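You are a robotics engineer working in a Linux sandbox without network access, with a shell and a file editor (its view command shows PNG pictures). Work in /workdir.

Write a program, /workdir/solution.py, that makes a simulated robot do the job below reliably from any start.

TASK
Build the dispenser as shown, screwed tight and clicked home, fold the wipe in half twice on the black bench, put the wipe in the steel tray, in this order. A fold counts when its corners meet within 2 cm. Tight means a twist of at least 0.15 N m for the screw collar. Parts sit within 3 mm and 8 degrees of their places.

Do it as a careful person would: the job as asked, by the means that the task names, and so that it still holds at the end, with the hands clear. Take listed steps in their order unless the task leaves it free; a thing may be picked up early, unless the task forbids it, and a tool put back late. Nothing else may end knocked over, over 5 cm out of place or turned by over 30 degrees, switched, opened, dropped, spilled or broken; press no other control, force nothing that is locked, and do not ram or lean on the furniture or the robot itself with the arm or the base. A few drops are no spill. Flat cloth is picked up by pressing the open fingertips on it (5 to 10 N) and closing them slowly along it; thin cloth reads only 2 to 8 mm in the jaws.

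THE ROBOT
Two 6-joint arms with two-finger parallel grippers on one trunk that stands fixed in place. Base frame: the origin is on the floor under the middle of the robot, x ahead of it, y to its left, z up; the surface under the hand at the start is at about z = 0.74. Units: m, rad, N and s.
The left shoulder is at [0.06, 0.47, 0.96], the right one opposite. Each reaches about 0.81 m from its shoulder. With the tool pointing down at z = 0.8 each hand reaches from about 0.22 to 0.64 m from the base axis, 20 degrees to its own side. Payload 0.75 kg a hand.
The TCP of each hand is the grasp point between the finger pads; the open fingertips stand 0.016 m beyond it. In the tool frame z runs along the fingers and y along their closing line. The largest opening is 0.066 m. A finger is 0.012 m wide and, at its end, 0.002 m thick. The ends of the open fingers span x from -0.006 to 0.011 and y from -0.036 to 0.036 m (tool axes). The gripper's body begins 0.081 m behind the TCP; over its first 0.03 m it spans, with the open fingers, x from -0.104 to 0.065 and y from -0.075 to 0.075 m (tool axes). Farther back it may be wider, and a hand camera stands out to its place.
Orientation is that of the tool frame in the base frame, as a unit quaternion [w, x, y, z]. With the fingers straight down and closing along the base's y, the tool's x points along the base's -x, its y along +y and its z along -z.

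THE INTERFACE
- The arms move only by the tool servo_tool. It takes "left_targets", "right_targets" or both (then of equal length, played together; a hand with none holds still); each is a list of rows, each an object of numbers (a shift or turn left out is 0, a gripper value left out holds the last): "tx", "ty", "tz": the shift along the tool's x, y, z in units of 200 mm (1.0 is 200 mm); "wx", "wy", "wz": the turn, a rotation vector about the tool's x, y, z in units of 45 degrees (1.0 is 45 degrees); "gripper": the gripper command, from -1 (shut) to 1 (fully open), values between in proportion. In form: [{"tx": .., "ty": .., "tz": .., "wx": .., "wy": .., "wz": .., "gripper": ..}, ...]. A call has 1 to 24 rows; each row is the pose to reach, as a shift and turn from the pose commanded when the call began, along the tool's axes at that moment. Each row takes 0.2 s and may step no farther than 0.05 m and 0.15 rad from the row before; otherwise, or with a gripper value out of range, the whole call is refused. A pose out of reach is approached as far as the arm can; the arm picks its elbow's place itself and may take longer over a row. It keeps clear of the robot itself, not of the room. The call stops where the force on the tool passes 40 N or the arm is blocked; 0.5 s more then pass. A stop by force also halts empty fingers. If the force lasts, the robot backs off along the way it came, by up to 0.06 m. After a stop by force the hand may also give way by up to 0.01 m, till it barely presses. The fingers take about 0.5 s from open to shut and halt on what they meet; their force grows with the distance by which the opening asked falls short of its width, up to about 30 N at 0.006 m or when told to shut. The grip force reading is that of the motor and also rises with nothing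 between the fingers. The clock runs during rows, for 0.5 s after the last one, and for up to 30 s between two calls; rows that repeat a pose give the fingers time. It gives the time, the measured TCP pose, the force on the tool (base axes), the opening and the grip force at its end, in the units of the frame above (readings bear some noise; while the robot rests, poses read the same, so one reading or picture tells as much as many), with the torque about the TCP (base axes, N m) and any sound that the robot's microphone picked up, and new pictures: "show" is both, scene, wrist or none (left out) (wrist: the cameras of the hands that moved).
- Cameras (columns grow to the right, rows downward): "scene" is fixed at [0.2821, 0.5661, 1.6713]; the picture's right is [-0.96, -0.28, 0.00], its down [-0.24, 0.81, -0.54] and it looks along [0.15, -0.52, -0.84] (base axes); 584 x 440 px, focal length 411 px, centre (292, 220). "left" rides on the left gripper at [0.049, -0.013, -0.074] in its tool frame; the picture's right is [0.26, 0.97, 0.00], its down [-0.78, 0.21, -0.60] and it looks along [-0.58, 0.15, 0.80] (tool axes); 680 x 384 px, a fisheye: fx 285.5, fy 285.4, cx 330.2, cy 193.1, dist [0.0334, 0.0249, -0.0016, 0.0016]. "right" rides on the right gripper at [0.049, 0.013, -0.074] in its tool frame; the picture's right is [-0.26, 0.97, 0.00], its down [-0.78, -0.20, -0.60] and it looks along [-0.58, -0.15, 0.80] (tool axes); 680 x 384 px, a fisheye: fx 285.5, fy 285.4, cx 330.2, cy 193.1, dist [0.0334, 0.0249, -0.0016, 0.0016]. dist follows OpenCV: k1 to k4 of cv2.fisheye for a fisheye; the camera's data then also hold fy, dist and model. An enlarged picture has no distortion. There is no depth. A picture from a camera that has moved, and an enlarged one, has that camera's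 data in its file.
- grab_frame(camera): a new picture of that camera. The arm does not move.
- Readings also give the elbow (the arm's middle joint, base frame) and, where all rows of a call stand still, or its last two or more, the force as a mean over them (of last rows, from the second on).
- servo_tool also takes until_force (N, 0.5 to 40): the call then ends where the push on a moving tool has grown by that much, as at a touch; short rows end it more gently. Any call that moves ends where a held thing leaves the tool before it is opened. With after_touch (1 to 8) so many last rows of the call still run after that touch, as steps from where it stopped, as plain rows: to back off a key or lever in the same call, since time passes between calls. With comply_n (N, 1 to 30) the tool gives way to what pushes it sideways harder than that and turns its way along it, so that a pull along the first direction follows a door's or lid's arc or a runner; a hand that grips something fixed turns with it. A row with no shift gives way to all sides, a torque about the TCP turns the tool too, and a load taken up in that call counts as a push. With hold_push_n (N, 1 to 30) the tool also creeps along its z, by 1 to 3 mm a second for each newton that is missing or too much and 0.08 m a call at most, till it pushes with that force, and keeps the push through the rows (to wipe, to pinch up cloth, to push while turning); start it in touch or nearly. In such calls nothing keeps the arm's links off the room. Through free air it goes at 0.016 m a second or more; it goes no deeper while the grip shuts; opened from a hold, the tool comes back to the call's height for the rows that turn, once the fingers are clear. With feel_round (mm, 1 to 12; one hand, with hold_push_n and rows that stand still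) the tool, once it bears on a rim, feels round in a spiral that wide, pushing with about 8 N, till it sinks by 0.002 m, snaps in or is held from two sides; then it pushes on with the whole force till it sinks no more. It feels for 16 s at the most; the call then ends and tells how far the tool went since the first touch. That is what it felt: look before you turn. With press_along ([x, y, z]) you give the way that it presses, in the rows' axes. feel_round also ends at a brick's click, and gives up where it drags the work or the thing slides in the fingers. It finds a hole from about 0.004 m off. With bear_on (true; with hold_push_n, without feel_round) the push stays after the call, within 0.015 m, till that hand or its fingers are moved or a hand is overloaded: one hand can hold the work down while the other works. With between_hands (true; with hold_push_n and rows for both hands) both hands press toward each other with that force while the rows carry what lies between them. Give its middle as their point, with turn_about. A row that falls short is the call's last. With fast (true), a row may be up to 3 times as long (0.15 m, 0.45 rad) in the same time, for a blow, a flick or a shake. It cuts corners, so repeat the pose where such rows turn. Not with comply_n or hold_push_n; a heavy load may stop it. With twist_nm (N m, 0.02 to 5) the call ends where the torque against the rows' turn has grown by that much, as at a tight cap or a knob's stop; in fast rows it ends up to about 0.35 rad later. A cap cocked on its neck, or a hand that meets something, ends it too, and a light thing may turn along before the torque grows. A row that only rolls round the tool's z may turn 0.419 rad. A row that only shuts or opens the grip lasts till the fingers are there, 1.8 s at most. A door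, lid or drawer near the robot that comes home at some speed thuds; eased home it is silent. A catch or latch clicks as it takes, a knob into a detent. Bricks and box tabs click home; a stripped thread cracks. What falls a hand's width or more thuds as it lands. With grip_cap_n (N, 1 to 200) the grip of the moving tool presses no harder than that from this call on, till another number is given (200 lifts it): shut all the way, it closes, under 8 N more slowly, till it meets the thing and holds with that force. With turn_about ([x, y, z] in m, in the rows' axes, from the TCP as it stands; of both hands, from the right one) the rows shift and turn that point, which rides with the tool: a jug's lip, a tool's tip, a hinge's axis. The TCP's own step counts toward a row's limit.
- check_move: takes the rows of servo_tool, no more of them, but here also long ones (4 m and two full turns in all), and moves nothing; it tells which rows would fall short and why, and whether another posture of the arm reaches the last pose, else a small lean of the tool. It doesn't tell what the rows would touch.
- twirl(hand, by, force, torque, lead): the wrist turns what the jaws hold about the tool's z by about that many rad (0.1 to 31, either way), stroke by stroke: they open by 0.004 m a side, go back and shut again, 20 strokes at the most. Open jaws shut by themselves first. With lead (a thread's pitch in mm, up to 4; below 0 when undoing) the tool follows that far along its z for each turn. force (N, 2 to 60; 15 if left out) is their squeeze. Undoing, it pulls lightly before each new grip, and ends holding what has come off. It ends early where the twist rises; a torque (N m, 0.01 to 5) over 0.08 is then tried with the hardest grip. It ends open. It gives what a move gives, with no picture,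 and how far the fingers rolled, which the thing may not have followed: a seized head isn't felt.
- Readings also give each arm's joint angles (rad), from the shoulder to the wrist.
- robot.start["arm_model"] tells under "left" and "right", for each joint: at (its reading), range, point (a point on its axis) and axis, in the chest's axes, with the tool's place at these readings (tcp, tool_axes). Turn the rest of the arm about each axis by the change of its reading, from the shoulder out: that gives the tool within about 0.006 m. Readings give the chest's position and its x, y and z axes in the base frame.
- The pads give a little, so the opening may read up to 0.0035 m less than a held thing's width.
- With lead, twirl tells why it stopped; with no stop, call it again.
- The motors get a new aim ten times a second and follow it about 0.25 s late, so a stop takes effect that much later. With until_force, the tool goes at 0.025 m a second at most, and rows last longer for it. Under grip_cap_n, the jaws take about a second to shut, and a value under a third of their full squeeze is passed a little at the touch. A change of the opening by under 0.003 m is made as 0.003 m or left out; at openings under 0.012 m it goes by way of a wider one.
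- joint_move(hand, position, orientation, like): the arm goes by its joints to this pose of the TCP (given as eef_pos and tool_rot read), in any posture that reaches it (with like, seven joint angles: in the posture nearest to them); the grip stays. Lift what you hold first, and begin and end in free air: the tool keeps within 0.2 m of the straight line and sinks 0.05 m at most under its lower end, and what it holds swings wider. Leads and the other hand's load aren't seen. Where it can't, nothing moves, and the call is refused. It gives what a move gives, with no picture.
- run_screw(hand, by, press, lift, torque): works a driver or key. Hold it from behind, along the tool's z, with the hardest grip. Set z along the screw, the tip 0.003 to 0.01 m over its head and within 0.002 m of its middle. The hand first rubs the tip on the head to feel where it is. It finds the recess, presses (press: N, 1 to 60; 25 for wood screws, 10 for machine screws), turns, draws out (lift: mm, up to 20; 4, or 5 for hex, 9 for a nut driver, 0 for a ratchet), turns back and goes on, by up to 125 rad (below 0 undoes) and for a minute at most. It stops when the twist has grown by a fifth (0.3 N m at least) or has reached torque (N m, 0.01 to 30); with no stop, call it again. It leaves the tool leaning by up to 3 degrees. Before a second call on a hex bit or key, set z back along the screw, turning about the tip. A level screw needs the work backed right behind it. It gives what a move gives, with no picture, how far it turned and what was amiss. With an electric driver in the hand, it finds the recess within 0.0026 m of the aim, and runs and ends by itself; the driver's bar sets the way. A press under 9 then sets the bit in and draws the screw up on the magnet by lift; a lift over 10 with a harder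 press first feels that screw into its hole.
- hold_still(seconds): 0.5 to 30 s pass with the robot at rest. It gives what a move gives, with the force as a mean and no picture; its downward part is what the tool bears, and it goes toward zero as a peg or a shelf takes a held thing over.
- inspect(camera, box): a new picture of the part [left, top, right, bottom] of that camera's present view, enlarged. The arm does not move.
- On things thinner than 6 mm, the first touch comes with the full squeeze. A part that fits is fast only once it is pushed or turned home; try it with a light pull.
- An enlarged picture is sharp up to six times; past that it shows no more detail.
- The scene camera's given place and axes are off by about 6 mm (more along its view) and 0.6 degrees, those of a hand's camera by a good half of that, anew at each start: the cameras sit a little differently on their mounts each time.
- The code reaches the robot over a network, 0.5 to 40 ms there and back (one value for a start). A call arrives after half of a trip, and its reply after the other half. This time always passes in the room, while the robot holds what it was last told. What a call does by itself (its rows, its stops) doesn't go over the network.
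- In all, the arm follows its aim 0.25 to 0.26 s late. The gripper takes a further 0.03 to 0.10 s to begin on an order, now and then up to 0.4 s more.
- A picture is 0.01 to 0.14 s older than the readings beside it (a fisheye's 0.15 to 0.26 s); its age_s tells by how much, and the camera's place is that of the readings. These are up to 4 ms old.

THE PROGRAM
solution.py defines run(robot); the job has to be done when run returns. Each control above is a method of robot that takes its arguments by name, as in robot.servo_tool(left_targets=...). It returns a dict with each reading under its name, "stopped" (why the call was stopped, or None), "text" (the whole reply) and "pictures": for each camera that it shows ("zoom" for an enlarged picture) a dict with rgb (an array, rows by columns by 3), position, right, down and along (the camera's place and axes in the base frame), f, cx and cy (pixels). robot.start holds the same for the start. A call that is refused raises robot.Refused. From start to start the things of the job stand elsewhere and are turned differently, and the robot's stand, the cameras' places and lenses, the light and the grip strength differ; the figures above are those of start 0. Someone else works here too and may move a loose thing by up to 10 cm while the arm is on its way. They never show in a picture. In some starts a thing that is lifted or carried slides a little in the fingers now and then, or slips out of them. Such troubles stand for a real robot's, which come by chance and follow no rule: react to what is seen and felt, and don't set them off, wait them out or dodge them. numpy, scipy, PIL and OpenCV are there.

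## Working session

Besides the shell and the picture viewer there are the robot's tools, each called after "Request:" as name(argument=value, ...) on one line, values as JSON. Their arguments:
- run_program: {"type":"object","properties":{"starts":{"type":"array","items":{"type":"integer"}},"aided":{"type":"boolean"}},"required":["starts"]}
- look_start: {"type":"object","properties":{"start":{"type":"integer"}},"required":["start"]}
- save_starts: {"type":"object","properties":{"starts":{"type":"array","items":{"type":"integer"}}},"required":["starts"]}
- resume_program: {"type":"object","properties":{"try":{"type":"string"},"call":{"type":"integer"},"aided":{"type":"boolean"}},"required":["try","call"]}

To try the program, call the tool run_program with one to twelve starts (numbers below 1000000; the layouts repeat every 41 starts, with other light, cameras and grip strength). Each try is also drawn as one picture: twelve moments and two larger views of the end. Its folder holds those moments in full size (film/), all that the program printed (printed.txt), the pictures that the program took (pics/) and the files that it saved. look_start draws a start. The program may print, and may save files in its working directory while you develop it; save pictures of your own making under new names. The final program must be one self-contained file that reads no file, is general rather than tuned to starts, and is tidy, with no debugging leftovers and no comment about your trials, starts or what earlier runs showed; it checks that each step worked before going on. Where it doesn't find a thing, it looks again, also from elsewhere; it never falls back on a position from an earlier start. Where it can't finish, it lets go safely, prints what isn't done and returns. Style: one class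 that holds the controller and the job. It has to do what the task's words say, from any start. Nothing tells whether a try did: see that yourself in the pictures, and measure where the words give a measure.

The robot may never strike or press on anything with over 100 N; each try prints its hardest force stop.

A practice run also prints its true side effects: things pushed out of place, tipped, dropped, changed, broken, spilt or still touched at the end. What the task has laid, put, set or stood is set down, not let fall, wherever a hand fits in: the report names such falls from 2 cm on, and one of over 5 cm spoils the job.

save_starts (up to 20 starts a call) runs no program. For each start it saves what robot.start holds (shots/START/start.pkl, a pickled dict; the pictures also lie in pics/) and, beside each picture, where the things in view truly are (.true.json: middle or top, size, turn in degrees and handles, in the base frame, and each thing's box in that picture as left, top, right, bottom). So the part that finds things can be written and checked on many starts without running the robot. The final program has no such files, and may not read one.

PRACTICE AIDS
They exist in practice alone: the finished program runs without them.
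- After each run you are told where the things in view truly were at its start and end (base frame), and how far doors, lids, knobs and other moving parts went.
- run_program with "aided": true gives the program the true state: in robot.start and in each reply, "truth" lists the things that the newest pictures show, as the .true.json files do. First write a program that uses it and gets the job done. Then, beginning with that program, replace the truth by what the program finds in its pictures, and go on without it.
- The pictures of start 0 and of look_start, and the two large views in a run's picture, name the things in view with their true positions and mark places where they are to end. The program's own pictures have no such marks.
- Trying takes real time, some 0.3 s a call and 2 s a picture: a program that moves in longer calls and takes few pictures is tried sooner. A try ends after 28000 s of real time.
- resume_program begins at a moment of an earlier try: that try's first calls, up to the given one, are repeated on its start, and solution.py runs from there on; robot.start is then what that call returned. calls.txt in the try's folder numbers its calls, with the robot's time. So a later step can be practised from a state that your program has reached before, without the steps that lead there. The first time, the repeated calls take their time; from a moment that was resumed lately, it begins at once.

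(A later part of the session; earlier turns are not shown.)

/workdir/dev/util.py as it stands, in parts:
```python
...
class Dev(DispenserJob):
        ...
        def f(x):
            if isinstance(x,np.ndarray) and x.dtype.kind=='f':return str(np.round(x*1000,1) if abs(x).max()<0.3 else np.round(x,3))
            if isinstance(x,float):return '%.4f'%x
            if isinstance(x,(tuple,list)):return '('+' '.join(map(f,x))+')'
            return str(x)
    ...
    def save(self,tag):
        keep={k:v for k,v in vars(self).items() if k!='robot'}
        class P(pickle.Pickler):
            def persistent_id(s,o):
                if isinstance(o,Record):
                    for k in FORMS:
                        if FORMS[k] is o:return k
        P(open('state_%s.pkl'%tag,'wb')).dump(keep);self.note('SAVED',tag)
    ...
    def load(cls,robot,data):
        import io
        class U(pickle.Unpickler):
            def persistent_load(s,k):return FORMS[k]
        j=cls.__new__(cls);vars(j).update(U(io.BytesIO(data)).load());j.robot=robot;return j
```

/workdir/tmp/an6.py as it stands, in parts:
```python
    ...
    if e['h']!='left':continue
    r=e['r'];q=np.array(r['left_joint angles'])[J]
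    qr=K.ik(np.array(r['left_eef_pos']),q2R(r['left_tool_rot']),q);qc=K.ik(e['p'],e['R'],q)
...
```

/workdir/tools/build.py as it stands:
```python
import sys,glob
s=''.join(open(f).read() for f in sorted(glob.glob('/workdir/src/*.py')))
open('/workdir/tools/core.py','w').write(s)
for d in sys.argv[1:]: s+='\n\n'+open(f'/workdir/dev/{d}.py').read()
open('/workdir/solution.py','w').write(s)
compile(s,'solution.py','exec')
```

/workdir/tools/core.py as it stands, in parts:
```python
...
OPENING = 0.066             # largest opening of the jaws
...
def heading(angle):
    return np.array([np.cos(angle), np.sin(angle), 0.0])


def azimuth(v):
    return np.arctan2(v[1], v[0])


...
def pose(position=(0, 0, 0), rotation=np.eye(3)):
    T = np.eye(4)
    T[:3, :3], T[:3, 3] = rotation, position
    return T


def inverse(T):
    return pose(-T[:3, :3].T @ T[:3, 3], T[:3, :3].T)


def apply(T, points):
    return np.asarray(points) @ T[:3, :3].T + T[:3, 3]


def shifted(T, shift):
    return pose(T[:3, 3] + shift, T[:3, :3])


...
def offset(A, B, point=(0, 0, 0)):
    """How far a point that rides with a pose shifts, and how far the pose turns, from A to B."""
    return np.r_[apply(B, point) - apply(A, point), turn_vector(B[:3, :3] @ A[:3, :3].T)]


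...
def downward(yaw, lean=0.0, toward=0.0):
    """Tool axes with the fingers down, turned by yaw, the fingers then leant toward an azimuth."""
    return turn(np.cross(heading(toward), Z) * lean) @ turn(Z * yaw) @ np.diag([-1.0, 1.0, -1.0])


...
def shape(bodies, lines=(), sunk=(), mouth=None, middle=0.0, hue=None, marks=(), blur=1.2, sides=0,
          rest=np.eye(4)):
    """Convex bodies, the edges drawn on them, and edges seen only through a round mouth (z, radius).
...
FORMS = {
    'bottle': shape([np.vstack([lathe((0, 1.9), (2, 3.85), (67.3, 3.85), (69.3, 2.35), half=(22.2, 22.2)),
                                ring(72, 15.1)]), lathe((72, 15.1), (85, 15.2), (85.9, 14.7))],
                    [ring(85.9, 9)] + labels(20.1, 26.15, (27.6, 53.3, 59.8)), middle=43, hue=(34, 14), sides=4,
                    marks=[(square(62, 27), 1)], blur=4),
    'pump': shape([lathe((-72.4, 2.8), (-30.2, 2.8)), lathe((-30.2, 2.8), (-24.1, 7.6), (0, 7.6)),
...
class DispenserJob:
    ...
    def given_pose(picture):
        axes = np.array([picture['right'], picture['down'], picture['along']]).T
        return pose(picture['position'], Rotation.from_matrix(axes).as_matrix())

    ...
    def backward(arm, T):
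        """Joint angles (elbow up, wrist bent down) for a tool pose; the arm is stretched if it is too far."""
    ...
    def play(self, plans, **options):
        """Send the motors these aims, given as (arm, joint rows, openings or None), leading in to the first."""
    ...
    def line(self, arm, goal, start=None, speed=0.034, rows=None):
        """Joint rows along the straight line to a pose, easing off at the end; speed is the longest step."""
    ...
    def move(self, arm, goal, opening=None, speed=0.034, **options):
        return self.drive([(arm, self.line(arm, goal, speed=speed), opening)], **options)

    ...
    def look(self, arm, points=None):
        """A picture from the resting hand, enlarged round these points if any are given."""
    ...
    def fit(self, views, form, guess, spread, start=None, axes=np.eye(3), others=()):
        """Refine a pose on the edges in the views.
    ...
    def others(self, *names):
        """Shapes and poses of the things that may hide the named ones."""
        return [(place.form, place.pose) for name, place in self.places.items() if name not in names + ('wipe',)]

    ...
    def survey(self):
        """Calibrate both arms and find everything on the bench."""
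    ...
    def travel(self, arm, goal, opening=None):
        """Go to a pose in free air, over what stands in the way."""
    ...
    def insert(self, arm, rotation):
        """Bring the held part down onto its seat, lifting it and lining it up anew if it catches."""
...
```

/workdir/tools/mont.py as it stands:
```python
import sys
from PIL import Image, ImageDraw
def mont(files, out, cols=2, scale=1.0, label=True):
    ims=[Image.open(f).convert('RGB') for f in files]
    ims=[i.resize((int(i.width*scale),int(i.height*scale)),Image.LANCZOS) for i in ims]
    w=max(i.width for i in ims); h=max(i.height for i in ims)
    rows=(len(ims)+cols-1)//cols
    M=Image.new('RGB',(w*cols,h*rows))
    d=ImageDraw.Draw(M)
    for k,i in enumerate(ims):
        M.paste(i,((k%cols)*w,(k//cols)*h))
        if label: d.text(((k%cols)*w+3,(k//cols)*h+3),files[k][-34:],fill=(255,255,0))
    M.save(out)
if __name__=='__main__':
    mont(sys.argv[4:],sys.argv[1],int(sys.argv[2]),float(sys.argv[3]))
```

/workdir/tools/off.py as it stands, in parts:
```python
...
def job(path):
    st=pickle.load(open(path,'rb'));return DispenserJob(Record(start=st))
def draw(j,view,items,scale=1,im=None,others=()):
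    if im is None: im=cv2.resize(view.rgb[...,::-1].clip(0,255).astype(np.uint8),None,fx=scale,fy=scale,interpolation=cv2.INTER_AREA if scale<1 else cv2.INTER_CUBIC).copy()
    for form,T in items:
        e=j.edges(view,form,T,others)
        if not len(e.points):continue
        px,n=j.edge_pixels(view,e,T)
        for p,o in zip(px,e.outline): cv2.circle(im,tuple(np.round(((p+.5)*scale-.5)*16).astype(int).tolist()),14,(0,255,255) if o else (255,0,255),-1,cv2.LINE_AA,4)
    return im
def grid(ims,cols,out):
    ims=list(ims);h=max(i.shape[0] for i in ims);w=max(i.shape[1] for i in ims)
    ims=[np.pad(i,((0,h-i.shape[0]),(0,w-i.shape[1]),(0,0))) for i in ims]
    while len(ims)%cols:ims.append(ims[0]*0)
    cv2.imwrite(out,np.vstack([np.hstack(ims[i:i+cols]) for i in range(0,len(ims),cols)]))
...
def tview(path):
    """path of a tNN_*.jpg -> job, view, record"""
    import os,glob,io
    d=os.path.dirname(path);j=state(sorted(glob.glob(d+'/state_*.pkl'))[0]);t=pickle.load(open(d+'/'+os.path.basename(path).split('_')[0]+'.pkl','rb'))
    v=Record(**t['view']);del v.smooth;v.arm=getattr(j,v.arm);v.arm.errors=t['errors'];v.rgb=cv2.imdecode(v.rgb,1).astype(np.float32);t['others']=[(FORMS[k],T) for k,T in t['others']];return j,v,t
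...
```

View /workdir/tmp/a.png

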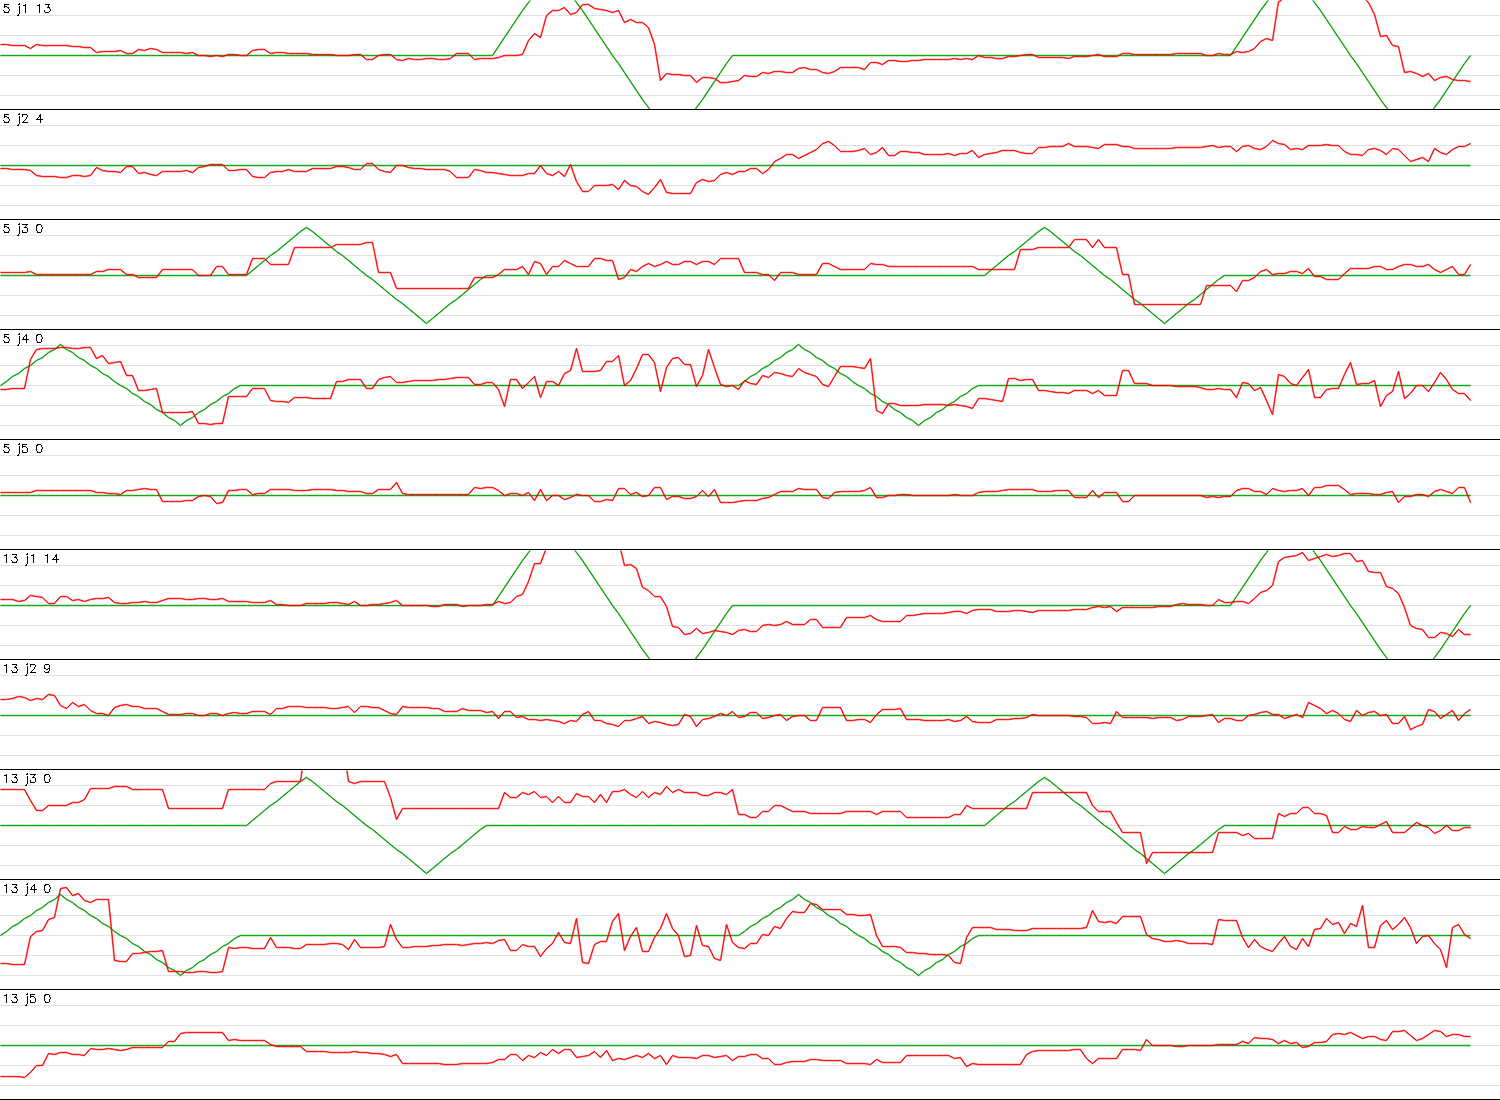

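```bash
cd /workdir && cat > dev/fine1.py <<'E'
def run(robot):
    j=Dev(robot);L=j.left;log=[]
    try:
        j.move(L,pose([0.47,0.28,0.93],downward(-0.4)),relax=True)
        j.move(L,pose([0.46,0.27,0.90],downward(-0.3)),relax=True)
        c0=L.command.copy()
        def go(c,tag,pic=False):
            r=j.play([(L,np.array([c]),None)]);p=None
            if pic:p={k:v for k,v in robot.inspect(camera='left',box=[300,150,400,250])['pictures']['zoom'].items() if k!='rgb'}
            log.append(dict(tag=tag,c=c,q=L.q,r={k:v for k,v in r.items() if k.startswith('left')},p=p,text=r['text']))
        stairs=np.r_[np.arange(0,10),np.arange(10,-10,-1),np.arange(-10,1)]
        for k,st in((4,0.001),(3,0.0012),(1,0.0022),(0,0.0015),(2,0.002),(5,0.002)):
            for s in stairs:go(c0+np.eye(6)[k]*s*st,k,k==1)
    except Exception:print(traceback.format_exc()[-400:])
    pickle.dump(log,open('fine.pkl','wb'))
E
python tools/build.py util fine1
```

```text
(no output)
```

Request:
run_program(starts=[5], aided=true)

```text
start 5: the program ran to its end; ended at 181 s after 289 calls; force stops 0; side effects: none; picture: runs/015_start5/film.png
truly, at the start (base frame, m): dispenser bottle middle [0.329, 0.372, 0.783], turned -122.0 degrees; dispenser pump middle [0.407, 0.229, 0.752], turned 114.0 degrees; travel lock sleeve middle [0.506, 0.435, 0.752], turned -59.0 degrees; screw collar middle [0.55, 0.349, 0.747], turned -7.0 degrees; pump dish middle [0.59, 0.232, 0.75], turned -10.0 degrees; dust cover middle [0.525, 0.525, 0.747], turned 112.0 degrees; wipe middle [0.513, 0.013, 0.74], its own corners [[0.36, 0.174, 0.741], [0.353, -0.129, 0.741], [0.657, -0.141, 0.741], [0.663, 0.161, 0.741]], 100% lying open; black bench top [0.602, 0.05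, 0.74], turned -90.0 degrees; tray top [0.46, -0.285, 0.744], turned -90.0 degrees; pump stand middle [0.585, 0.44, 0.779], turned -90.0 degrees; steel tray middle [0.46, -0.285, 0.751], turned -90.0 degrees; dispenser leaflet middle [0.79, 0.221, 0.873], turned -92.0 degrees
truly, at the end (base frame, m): dispenser bottle middle [0.329, 0.372, 0.783], turned -122.0 degrees; dispenser pump middle [0.407, 0.229, 0.752], turned 114.0 degrees; travel lock sleeve middle [0.506, 0.435, 0.752], turned -59.0 degrees; screw collar middle [0.55, 0.349, 0.747], turned -7.0 degrees; pump dish middle [0.59, 0.232, 0.75], turned -10.0 degrees; dust cover middle [0.525, 0.525, 0.747], turned 112.0 degrees; wipe middle [0.513, 0.013, 0.74], its own corners [[0.36, 0.174, 0.741], [0.353, -0.129, 0.741], [0.657, -0.141, 0.741], [0.663, 0.161, 0.741]], 100% lying open; black bench top [0.602, 0.05, 0.74], turned -90.0 degrees; pump stand middle [0.585, 0.44, 0.779], turned -90.0 degrees; dispenser leaflet middle [0.79, 0.221, 0.873], turned -92.0 degrees; steel tray middle [0.46, -0.285, 0.751], turned -90.0 degrees
```

```bash
cd /workdir && cat > tmp/e2.py <<'E'
import sys;sys.path.insert(0,'tools')
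from off import *
j=job('shots/5/start.pkl');L=j.left
log=pickle.load(open('runs/015_start5/fine.pkl','rb'))
print(log[90]['r']);print(log[90]['p'])
W=1500;ims=[];c0=log[0]['c']
c=np.array([l['c']-c0 for l in log])*1e3;q=np.array([l['q']-c0 for l in log])*1e3
ja=np.array([np.array(l['r']['left_joint angles'])[[0,1,3,4,5,6]]*L.signs-c0 for l in log])*1e3
pc=np.array([j.backward(L,j.given_pose(l['p'])@inverse(L.mount))-c0 if l['p'] else l['c']-c0 for l in log])*1e3
print((q-ja).mean(0),(q-ja).std(0),(pc-ja)[82:123].std(0),(pc-q)[82:123].std(0))
for k in range(6):
    im=np.full((150,W,3),255,np.uint8);h=im.shape[0];off=np.median(q[:,k]-c[:,k]) if k in(1,2) else 0
    for g in(-10,-5,0,5,10):cv2.line(im,(0,int(h/2-g*4)),(W,int(h/2-g*4)),(225,225,225))
    for v,col in((c[:,k],(0,160,0)),(q[:,k]-off,(0,0,255)),(ja[:,k]-off,(255,0,0))):
        cv2.polylines(im,[np.c_[np.arange(len(v))*6,h/2-v*4].astype(np.int32)],False,col,1,cv2.LINE_AA)
    cv2.putText(im,f'j{k} {off:.0f}',(2,12),0,0.4,(0,0,0));im[-1]=0;ims.append(im)
cv2.imwrite('tmp/a.png',np.vstack(ims))
E
python tmp/e2.py
```

```text
{'left_eef_pos': [0.4608, 0.27, 0.8972], 'left_tool_rot': [-0.002, 0.149, 0.989, 0.002], 'left_contact_force': [-3.1, 2.4, 2.6], 'left_ft_torque': [0.03, 0.13, -0.02], 'left_grip_width': 0.066, 'left_gripper_force': 0.0, 'left_joint angles': [0.464, 0.401, 0.0, 1.566, -0.002, 1.18, 0.162], 'left_elbow': [0.214, 0.3929, 1.2129], "left joints allow a turn about the tool's z of": [3.142, -2.793]}
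{'position': array([0.4113, 0.2711, 0.9699]), 'right': array([0.0415, 0.9991, 0.0048]), 'down': array([ 0.8032, -0.0362,  0.5946]), 'along': array([ 0.5942, -0.0208, -0.804 ]), 'f': 1886.0, 'cx': 203.4, 'cy': 292.3, 'age_s': 0.207}
[-0.1835 -0.2702  0.2511  0.2919 -0.8446 -1.4513] [0.5932 0.955  1.1473 0.9249 1.294  1.226 ] [0.2413 0.8031 0.5842 0.4993 0.6216 0.244 ] [0.3922 0.7334 0.9553 0.7269 1.1618 0.9661]
```

View /workdir/tmp/a.png

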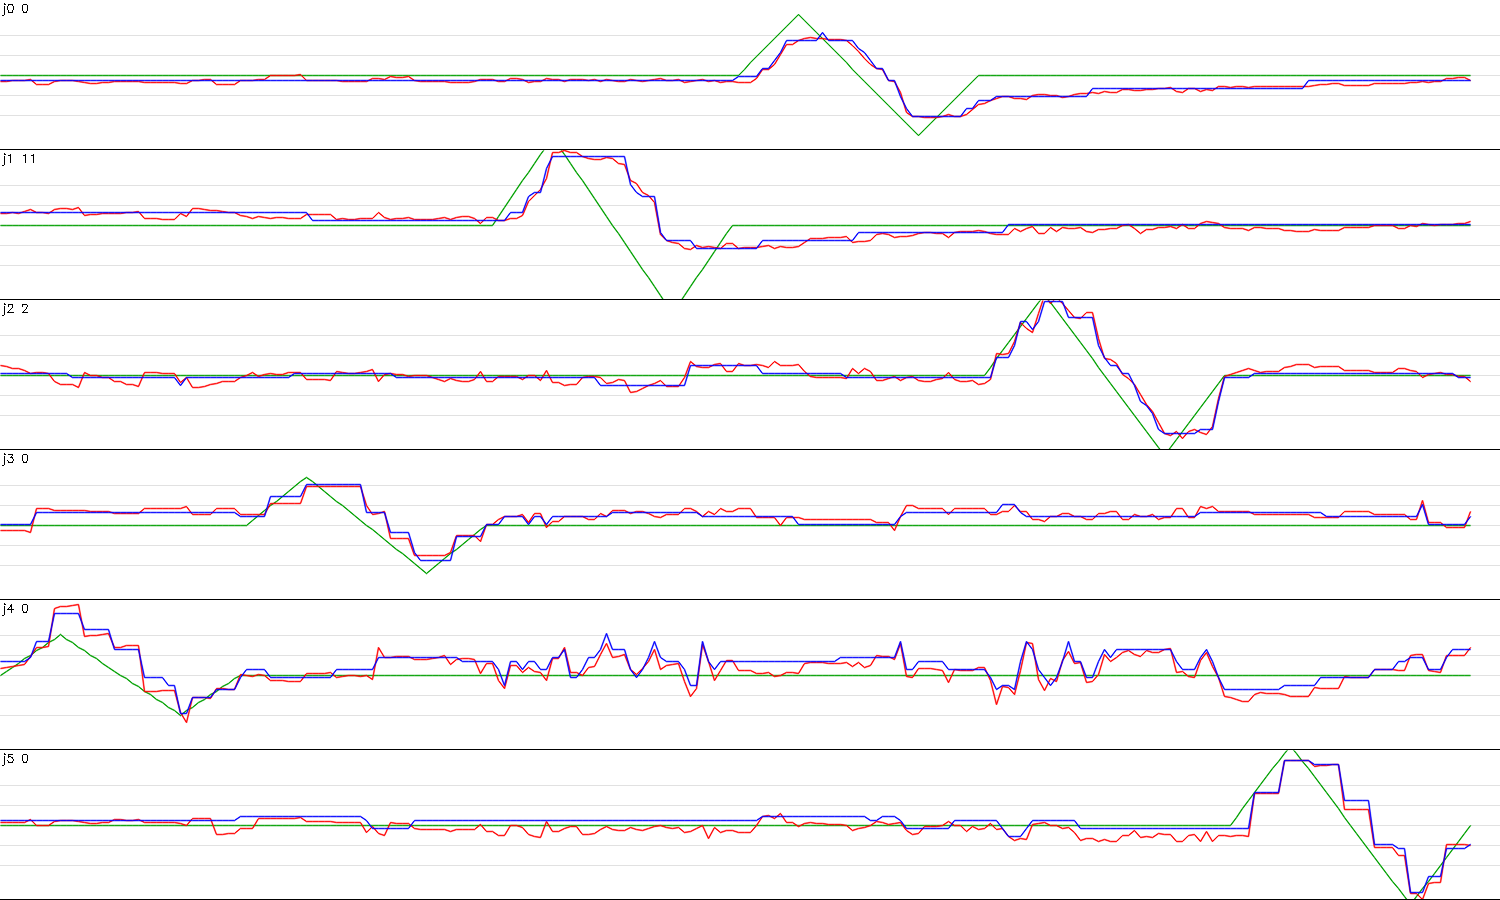

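```bash
cd /workdir && python tools/mont.py tmp/a.png 3 0.7 runs/013_start5/t2[1-4]_*.jpg runs/013_start5/t2[78]_*.jpg
```

```text
(no output)
```

View /workdir/tmp/a.png

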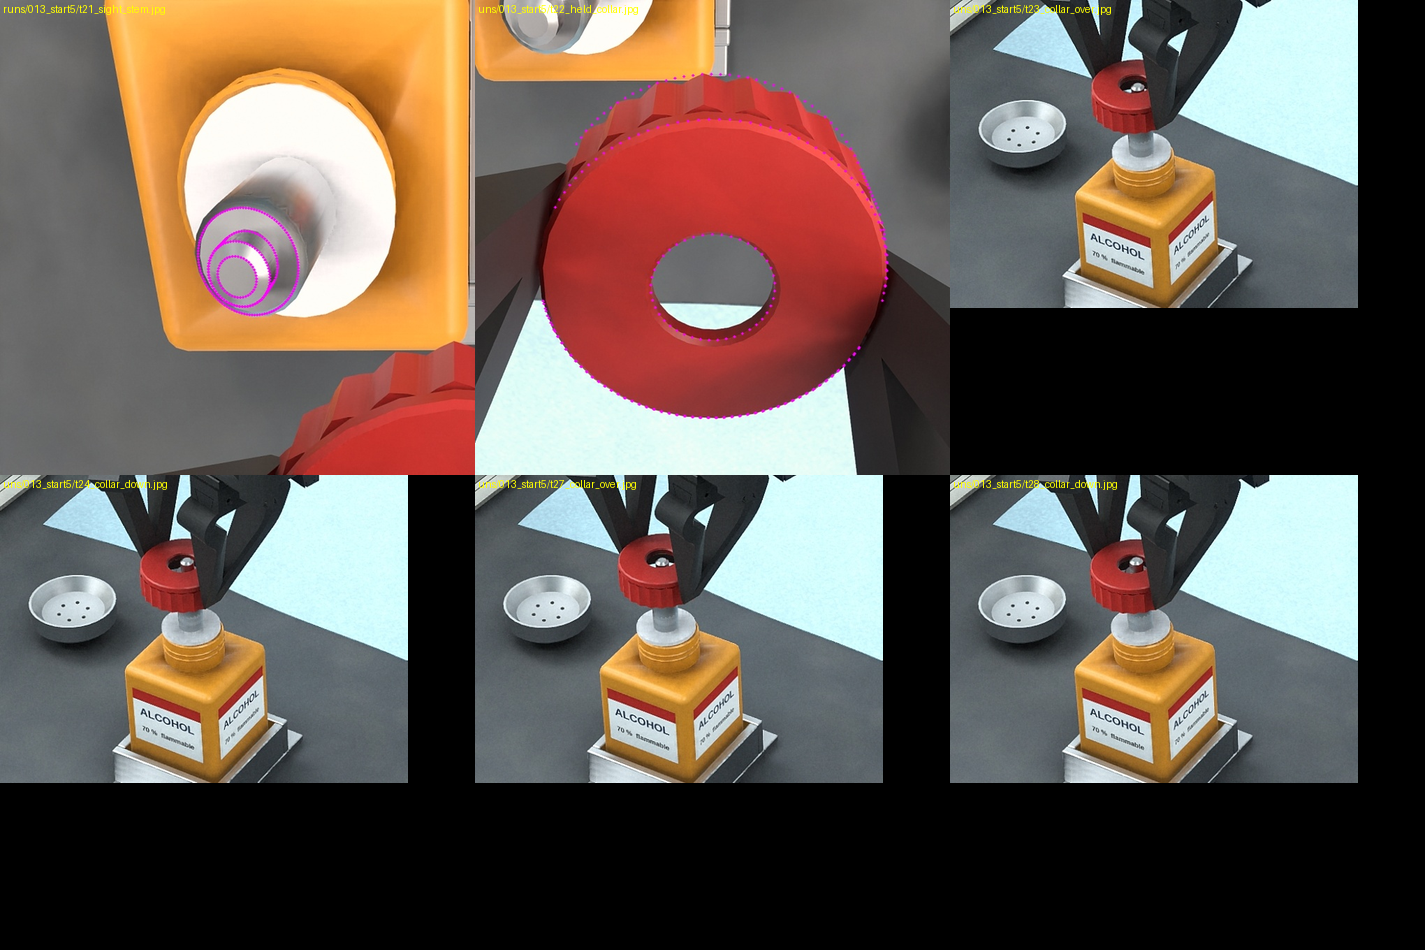

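```bash
cd /workdir && cat > dev/fine2.py <<'E'
def run(robot):
    j=Dev(robot);L=j.left;log=[]
    try:
        j.survey();j.save('survey')
        place=j.places['nest'];c=place.pose[:3,3]+Z*0.02;rng=np.random.default_rng(1)
        for roll in(0,1.4):
            R=downward(azimuth(c-L.shoulder)-roll);T0=pose(c+Z*0.085+R@[0.0,0,0],R)
            j.travel(L,T0,OPENING);rad=heading(azimuth(c-L.shoulder));tan=np.cross(Z,rad)
            for d in(rad,-rad,tan,-tan,Z,-Z*0.5)*2:
                for T in(shifted(T0,d*0.025),T0):
                    q0=L.q.copy();j.move(L,T,relax=True,speed=0.015)
                    v=j.look(L,apply(place.pose,place.form.corners));f=j.fit([v],place.form,place.pose,[0.01,0.01,0.0001,0.0005,0.0005,0.1],others=j.others('nest'))
                    log.append(dict(roll=roll,d=(T-T0)[:3,3]@np.c_[rad,tan,Z],dq=L.q-q0,q=v.q,qq=L.q,sup=f.support,off=offset(place.pose,f.pose,place.form.middle)[:3]@np.c_[rad,tan,Z]))
    except Exception:print(traceback.format_exc()[-400:])
    pickle.dump(log,open('fine.pkl','wb'))
E
python tools/build.py util fine2
```

```text
(no output)
```

Request:
run_program(starts=[5,51], aided=true)

```text
start 5: the program ran to its end; ended at 237 s after 194 calls; force stops 0; side effects: none; picture: runs/016_start5/film.png
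truly, at the start (base frame, m): dispenser bottle middle [0.329, 0.372, 0.783], turned -122.0 degrees; dispenser pump middle [0.407, 0.229, 0.752], turned 114.0 degrees; travel lock sleeve middle [0.506, 0.435, 0.752], turned -59.0 degrees; screw collar middle [0.55, 0.349, 0.747], turned -7.0 degrees; pump dish middle [0.59, 0.232, 0.75], turned -10.0 degrees; dust cover middle [0.525, 0.525, 0.747], turned 112.0 degrees; wipe middle [0.513, 0.013, 0.74], its own corners [[0.36, 0.174, 0.741], [0.353, -0.129, 0.741], [0.657, -0.141, 0.741], [0.663, 0.161, 0.741]], 100% lying open; black bench top [0.602, 0.05, 0.74], turned -90.0 degrees; tray top [0.46, -0.285, 0.744], turned -90.0 degrees; pump stand middle [0.585, 0.44, 0.779], turned -90.0 degrees; steel tray middle [0.46, -0.285, 0.751], turned -90.0 degrees; dispenser leaflet middle [0.79, 0.221, 0.873], turned -92.0 degrees
truly, at the end (base frame, m): dispenser bottle middle [0.329, 0.372, 0.783], turned -122.0 degrees; dispenser pump middle [0.407, 0.229, 0.752], turned 114.0 degrees; travel lock sleeve middle [0.506, 0.435, 0.752], turned -59.0 degrees; screw collar middle [0.55, 0.349, 0.747], turned -7.0 degrees; pump dish middle [0.59, 0.232, 0.75], turned -10.0 degrees; dust cover middle [0.525, 0.525, 0.747], turned 112.0 degrees; wipe middle [0.513, 0.013, 0.74], its own corners [[0.36, 0.174, 0.741], [0.353, -0.129, 0.741], [0.657, -0.141, 0.741], [0.663, 0.161, 0.741]], 100% lying open; tray top [0.46, -0.285, 0.744], turned -90.0 degrees; pump stand middle [0.585, 0.44, 0.779], turned -90.0 degrees; steel tray middle [0.46, -0.285, 0.751], turned -90.0 degrees; dispenser leaflet middle [0.79, 0.221, 0.873], turned -92.0 degrees

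start 51: the program ran to its end; ended at 237 s after 194 calls; force stops 0; side effects: none; picture: runs/016_start51/film.png
truly, at the start (base frame, m): dispenser bottle middle [0.302, 0.476, 0.783], turned 58.0 degrees; dispenser pump middle [0.441, 0.232, 0.752], turned 129.0 degrees; travel lock sleeve middle [0.688, 0.432, 0.752], turned -8.0 degrees; screw collar middle [0.253, 0.224, 0.747], turned -118.0 degrees; pump dish middle [0.345, 0.222, 0.75], turned 172.0 degrees; dust cover middle [0.289, 0.317, 0.747], turned -14.0 degrees; wipe middle [0.459, 0.009, 0.74], its own corners [[0.304, 0.168, 0.741], [0.3, -0.134, 0.741], [0.604, -0.144, 0.741], [0.608, 0.159, 0.741]], 100% lying open; black bench top [0.552, 0.05, 0.74], turned -90.0 degrees; tray top [0.41, -0.285, 0.744], turned -90.0 degrees; pump stand middle [0.535, 0.44, 0.779], turned -90.0 degrees; steel tray middle [0.41, -0.285, 0.751], turned -90.0 degrees
truly, at the end (base frame, m): dispenser bottle middle [0.302, 0.476, 0.783], turned 58.0 degrees; dispenser pump middle [0.441, 0.232, 0.752], turned 129.0 degrees; travel lock sleeve middle [0.688, 0.432, 0.752], turned -8.0 degrees; screw collar middle [0.253, 0.224, 0.747], turned -118.0 degrees; pump dish middle [0.345, 0.222, 0.75], turned 172.0 degrees; dust cover middle [0.289, 0.317, 0.747], turned -14.0 degrees; wipe middle [0.459, 0.009, 0.74], its own corners [[0.304, 0.168, 0.741], [0.3, -0.134, 0.741], [0.604, -0.144, 0.741], [0.608, 0.159, 0.741]], 100% lying open; black bench top [0.552, 0.05, 0.74], turned -90.0 degrees; tray top [0.41, -0.285, 0.744], turned -90.0 degrees; pump stand middle [0.535, 0.44, 0.779], turned -90.0 degrees; steel tray middle [0.41, -0.285, 0.751], turned -90.0 degrees; dispenser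 leaflet middle [0.747, 0.139, 0.873], turned -75.0 degrees
```

```bash
cd /workdir && cat > tmp/e3.py <<'E'
import pickle,numpy as np
np.set_printoptions(precision=1,suppress=True,linewidth=250)
for s in (5,51):
    log=pickle.load(open(f'runs/016_start{s}/fine.pkl','rb'))
    for roll in(0,1.4):
        r=[l for l in log if l['roll']==roll];print(s,roll,'sup',min(l['sup'] for l in r))
        for i in range(12):print(r[i]['d']*1e3,(r[i]['dq']*1e3).round(),'->',r[i]['off'][:2]*1e3,r[i+12]['off'][:2]*1e3)
E
python tmp/e3.py
```

```text
5 0 sup 0.5408450704225352
[25. -0.  0.] [  -0.   66. -115.    4.   51.   -2.] -> [-0.2 -0.3] [-0.3 -0.1]
[0. 0. 0.] [ -1. -60. 109.   0. -50.  -1.] -> [-0.2  0.3] [-0.1  0.1]
[-25.   0.   0.] [ -1. -80. 123.  -1. -47.  -3.] -> [-0.1  0.3] [0.2 0. ]
[0. 0. 0.] [   1.   68. -113.    2.   45.    4.] -> [-0.2 -0.1] [-0.1 -0.1]
[ 0. 25.  0.] [58.  4. -5. -6. -2. 61.] -> [-0.2 -0.5] [-0.2 -0.4]
[0. 0. 0.] [-60.   2.  -1.  10.   6. -71.] -> [-0.1 -0.1] [-0.1 -0.2]
[ -0. -25.   0.] [-54.  -0.  -0. -11.  -9. -44.] -> [-0.1  0.1] [0.1 0.2]
[0. 0. 0.] [56. -1.  8.  3.  5. 52.] -> [ 0.1 -0.1] [-0.  -0.2]
[ 0.  0. 25.] [  0. -37. -37.  -3.  67.   2.] -> [-0.1  0.2] [-0.   0.1]
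[0. 0. 0.] [ -1.  27.  40.   5. -66.  -2.] -> [-0.  -0.1] [0.  0.1]
[  0.    0.  -12.5] [  0.  31.   4.   0. -35.  -0.] -> [ 0.2 -0. ] [-0.  -0.2]
[0. 0. 0.] [  1. -23. -11.  -5.  25.   4.] -> [0.  0.1] [ 0. -0.]
5 1.4 sup 0.5701492537313433
[25. -0.  0.] [  -0.   74. -129.    3.   51.    9.] -> [-0.7 -0.7] [-0.2 -0.9]
[0. 0. 0.] [  0. -74. 126.  -5. -57.   0.] -> [-0.3 -0.8] [-0.3 -1.2]
[-25.   0.   0.] [  1. -72. 120.   1. -51.   4.] -> [ 0. -1.] [ 0.1 -1.2]
[0. 0. 0.] [  -1.   71. -118.    2.   51.  -10.] -> [-0.2 -1.1] [-0.3 -0.9]
[ 0. 25.  0.] [60.  2. -0. -5.  5. 66.] -> [-0.1 -1.1] [-0.3 -1.3]
[0. 0. 0.] [-60.  -1.  -2.   5.   0. -66.] -> [-0.2 -0.9] [-0.2 -0.9]
[ -0. -25.   0.] [-56.  -0.  -0.  -3.  -1. -54.] -> [-0.7 -0.7] [-0.7 -0.4]
[0. 0. 0.] [54. -1.  4.  1. -1. 51.] -> [-0.2 -1.1] [-0.2 -1.1]
[ 0.  0. 25.] [  2. -40. -30.  -3.  66.   7.] -> [-0.2 -0.8] [ 0.  -0.8]
[0. 0. 0.] [  0.  35.  34.   1. -71.  -1.] -> [-0.2 -1.1] [-0.2 -1. ]
[  0.    0.  -12.5] [ -1.  26.   7.   1. -31.   4.] -> [-0.2 -1. ] [-0.3 -1.1]
[0. 0. 0.] [  0. -15. -20.  -0.  35.   0.] -> [-0.4 -0.8] [-0.2 -0.8]
51 0 sup 0.6620498614958449
[25. -0.  0.] [   1.   67. -113.   -1.   54.   -0.] -> [0.7 0.2] [0.4 0.3]
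[0. 0. 0.] [  0. -57. 103.  -1. -48.   3.] -> [0.8 0.2] [ 0.7 -0.2]
[-25.   0.   0.] [  1. -77. 118.   1. -49.  -6.] -> [1.  0.2] [0.9 0.1]
[0. 0. 0.] [  -1.   62. -106.   -1.   45.    7.] -> [0.9 0.2] [0.6 0.4]
[ 0. 25.  0.] [ 65.   9. -10.   3.  -1.  61.] -> [ 0.7 -0.1] [ 0.8 -0.1]
[0. 0. 0.] [-66.  -0.   4.   0.   3. -70.] -> [0.7 0.1] [0.7 0.2]
[ -0. -25.   0.] [-58.  -1.  -7.  -1.   2. -53.] -> [0.8 0.5] [0.7 0.5]
[0. 0. 0.] [58.  1. 10. -3.  2. 57.] -> [0.8 0.2] [0.8 0.1]
[ 0.  0. 25.] [ -0. -48. -26.   4.  66.  -1.] -> [0.5 0.1] [0.7 0.1]
[0. 0. 0.] [  1.  46.  22.  -3. -73.   5.] -> [0.7 0.2] [0.8 0.2]
[  0.    0.  -12.5] [ -1.  20.  17.  -0. -31.  -2.] -> [1.  0.3] [0.7 0.3]
[0. 0. 0.] [  0. -16. -16.   8.  32. -12.] -> [0.7 0.3] [0.7 0.2]
51 1.4 sup 0.6426426426426426
[25. -0.  0.] [  -1.   67. -110.    3.   49.   -7.] -> [-0.  -0.7] [-0.1 -0.7]
[0. 0. 0.] [  1. -62. 107.   3. -47.  -1.] -> [ 0.3 -0.8] [ 0.3 -0.8]
[-25.   0.   0.] [  1. -70. 111.  -3. -47.  -2.] -> [ 0.8 -0.8] [ 0.5 -0.8]
[0. 0. 0.] [  -1.   66. -103.    0.   44.   -0.] -> [ 0.3 -0.8] [ 0.3 -0.5]
[ 0. 25.  0.] [63.  1. -5. -3.  5. 66.] -> [ 0.2 -1. ] [ 0.2 -0.9]
[0. 0. 0.] [-62.  -0.   2.   5.  -4. -64.] -> [ 0.3 -0.8] [ 0.1 -0.7]
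[ -0. -25.   0.] [-65.   4.  -5.   3.   4. -71.] -> [0.1 0.1] [0.  0.2]
[0. 0. 0.] [63. -3.  5. -5. -4. 64.] -> [ 0.2 -0.7] [ 0.3 -0.5]
[ 0.  0. 25.] [  0. -47. -28.  -3.  71.  10.] -> [ 0.3 -0.7] [ 0.2 -0.4]
[0. 0. 0.] [  1.  45.  31.   3. -72.   4.] -> [ 0.4 -0.7] [ 0.3 -0.6]
[  0.    0.  -12.5] [ -1.  26.  10.  -5. -37.  -7.] -> [ 0.3 -0.7] [ 0.3 -0.6]
[0. 0. 0.] [ -1. -25. -11.   5.  36.  -0.] -> [ 0.2 -0.7] [ 0.3 -0.9]
```

```bash
cd /workdir && cat > tmp/e4.py <<'E'
import sys;sys.path.insert(0,'tools')
from off import *
j,v,t=tview('runs/013_start5/t21_sight_stem.jpg');j2,v2,t2=tview('runs/013_start5/t22_held_collar.jpg')
print(v.focal,v.centre,v2.focal,v2.centre,v.rgb.shape);print(offset(v.pose,v2.pose)*1e3);print((t2['errors']-t['errors'])*1e3);print(t['errors']*1e3)
print(t['fit']['pose'],t2['fit']['pose'],v.pose)
S=t['fit']['pose']
B=pose([*S[:2,3],0.744],j.places['nest'].pose[:3,:3])
grid([draw(j,v,[(FORMS['pump'],S),(FORMS['bottle'],B)]),draw(j2,v2,[(FORMS['stem'],v2.pose@inverse(v.pose)@S)])],2,'tmp/a.png')
E
python tmp/e4.py; grep -n "sight pump\|sight bottle\|sight nest\|errors" runs/013_start5/log.txt | cut -c1-220
```

```text
[1341. 1341.] [653.6 995.1] [1054.8 1054.8] [329.7 503.6] (680, 680, 3)
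[-0.0146 -0.0338 -0.0578 -0.1132 -0.0377  0.045 ]
[ 0.002   0.0684 -0.0028 -0.0039  0.0184 -0.0132  0.0047 -0.0474 -0.0248  0.0079 -0.0209  0.003  -0.0887 -0.0556  0.0019]
[ 2.8673  4.9306 -9.7452 -5.4468 60.6776 53.4232  6.8812 -1.2521 -0.4561 -0.8084  1.196   1.8237  5.4458  0.1166  0.5312]
[[ 0.9971 -0.0765  0.003   0.4663]
 [ 0.0764  0.997   0.0105  0.291 ]
 [-0.0038 -0.0102  0.9999  0.8312]
 [ 0.      0.      0.      1.    ]] [[ 0.9999  0.0151 -0.001   0.49  ]
 [-0.0151  0.9999 -0.0036  0.2685]
 [ 0.0009  0.0037  1.      0.8875]
 [ 0.      0.      0.      1.    ]] [[ 1.     -0.004   0.0033  0.4888]
 [-0.0013 -0.8021 -0.5972  0.3147]
 [ 0.0051  0.5971 -0.8021  0.9757]
 [ 0.      0.      0.      1.    ]]
11:48 74s errors [  2.5   3.9 -10.9  -4.7  62.1  52.2   6.6  -1.5  -0.9  -1.2   0.9   2.3   4.6  -0.1   0.6] [ 15.6   1.3  -1.  -56.  -23.2  95.7  -6.6   1.5  -1.6  -0.4   1.2  -0.1   5.2  -2.    1. ]
14:52 112s sight pump sup 0.89 n 127 [-1.2 -0.7 -1.2  3.3 -6.  -0.5] at [0.405 0.225 0.75 ] #0
24:70 142s sight bottle sup 0.74 n 363 [-0.6  0.4 -0.9 -0.6 -1.7 -2.3] at [0.327 0.37  0.782] #2
29:78 153s sight nest sup 0.76 n 196 [-0.5 -1.6 -0.5  0.3 -0.3 -0.3] at [0.464 0.291 0.755] #3
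33:86 162s sight nest sup 0.79 n 194 [-0.6  0.2 -0.9 -0.9 -0.7  1.8] at [0.464 0.293 0.754] #5
39:96 174s sight nest sup 0.72 n 193 [-0.4  0.2 -0.9 -0.5 -0.7  1.1] at [0.464 0.293 0.754] #7
45:109 189s sight bottle sup 0.73 n 246 [ 1.7 -0.7 -0.7  1.8 -0.   0.9] at [0.465 0.292 0.786] #9
49:113 194s sight pump sup 0.89 n 113 [ 2.5 -1.3 -1.4 -0.   0.  -2. ] at [0.418 0.41  0.75 ] #11
54:121 207s sight bottle sup 0.71 n 153 [ 0.2 -0.4 -1.9  0.7 -2.  -2.8] at [0.465 0.292 0.785] #12
63:137 228s sight pump sup 0.87 n 85 [ 1.5 -1.9 -1.1  0.8 -2.4 -5.9] at [0.467 0.292 0.813] #14
```

View /workdir/tmp/a.png

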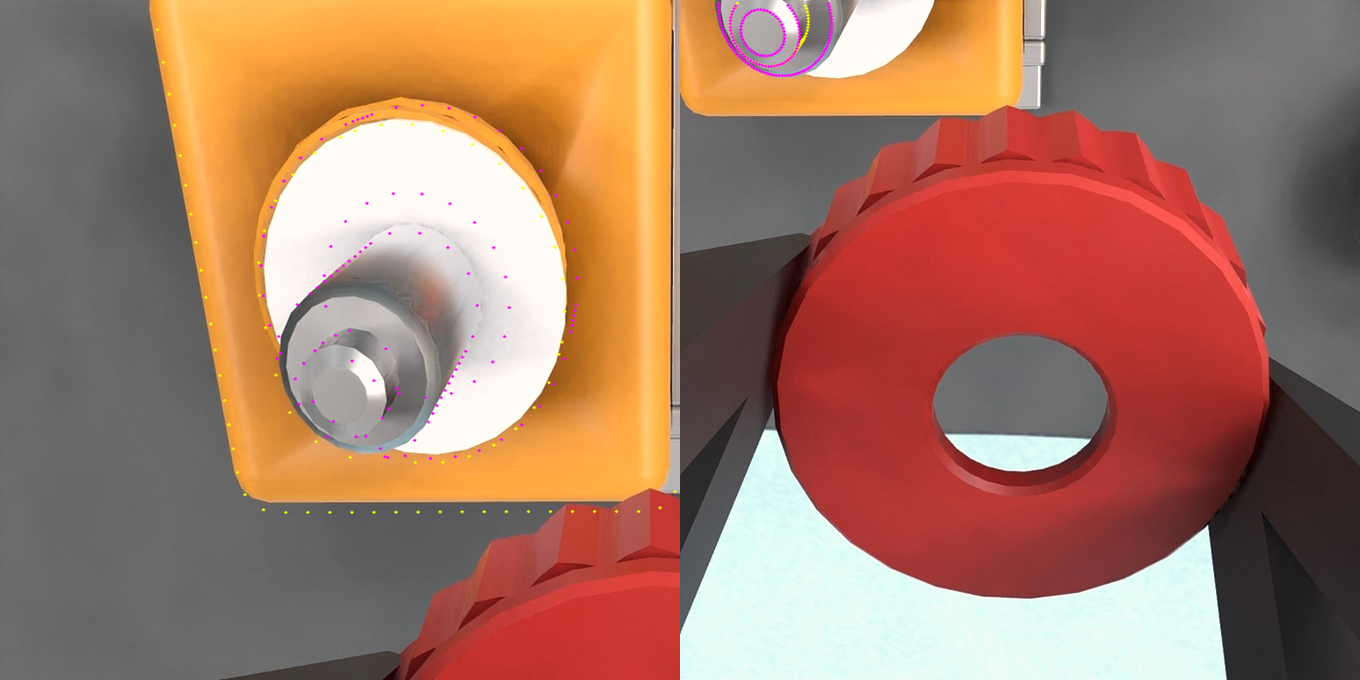

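```bash
cd /workdir && python - <<'E'
import cv2,glob,numpy as np
ims=[cv2.resize(cv2.imread(glob.glob(f'runs/013_start5/t{n}_*.jpg')[0])[70:260,185:335],None,fx=2.5,fy=2.5,interpolation=cv2.INTER_CUBIC) for n in(19,23,27,24)]
cv2.imwrite('tmp/a.png',np.hstack(ims))
E
python - <<'E'
import pickle
s=pickle.load(open('/workdir/shots/5/start.pkl','rb'))['pictures']['scene'];print({k:v for k,v in s.items() if k!='rgb'})
E
sed -n '163,173p' runs/013_start5/calls.txt | cut -c1-200
```

```text
{'position': array([-0.1222,  1.1144,  1.6126]), 'right': array([-0.8681, -0.4963,  0.    ]), 'down': array([-0.2895,  0.5064, -0.8123]), 'along': array([ 0.4031, -0.7052, -0.5833]), 'f': 604.4, 'cx': 292.0, 'cy': 220.0, 'age_s': 0.094}
163 262.5 s servo_tool
164 263.5 s hold_still
165 263.5 s inspect
166 263.7 s inspect
167 265.3 s servo_tool
168 267.2 s servo_tool
169 268.3 s servo_tool
170 269.4 s servo_tool
171 269.4 s inspect
172 271.2 s servo_tool
173 271.2 s inspect
```

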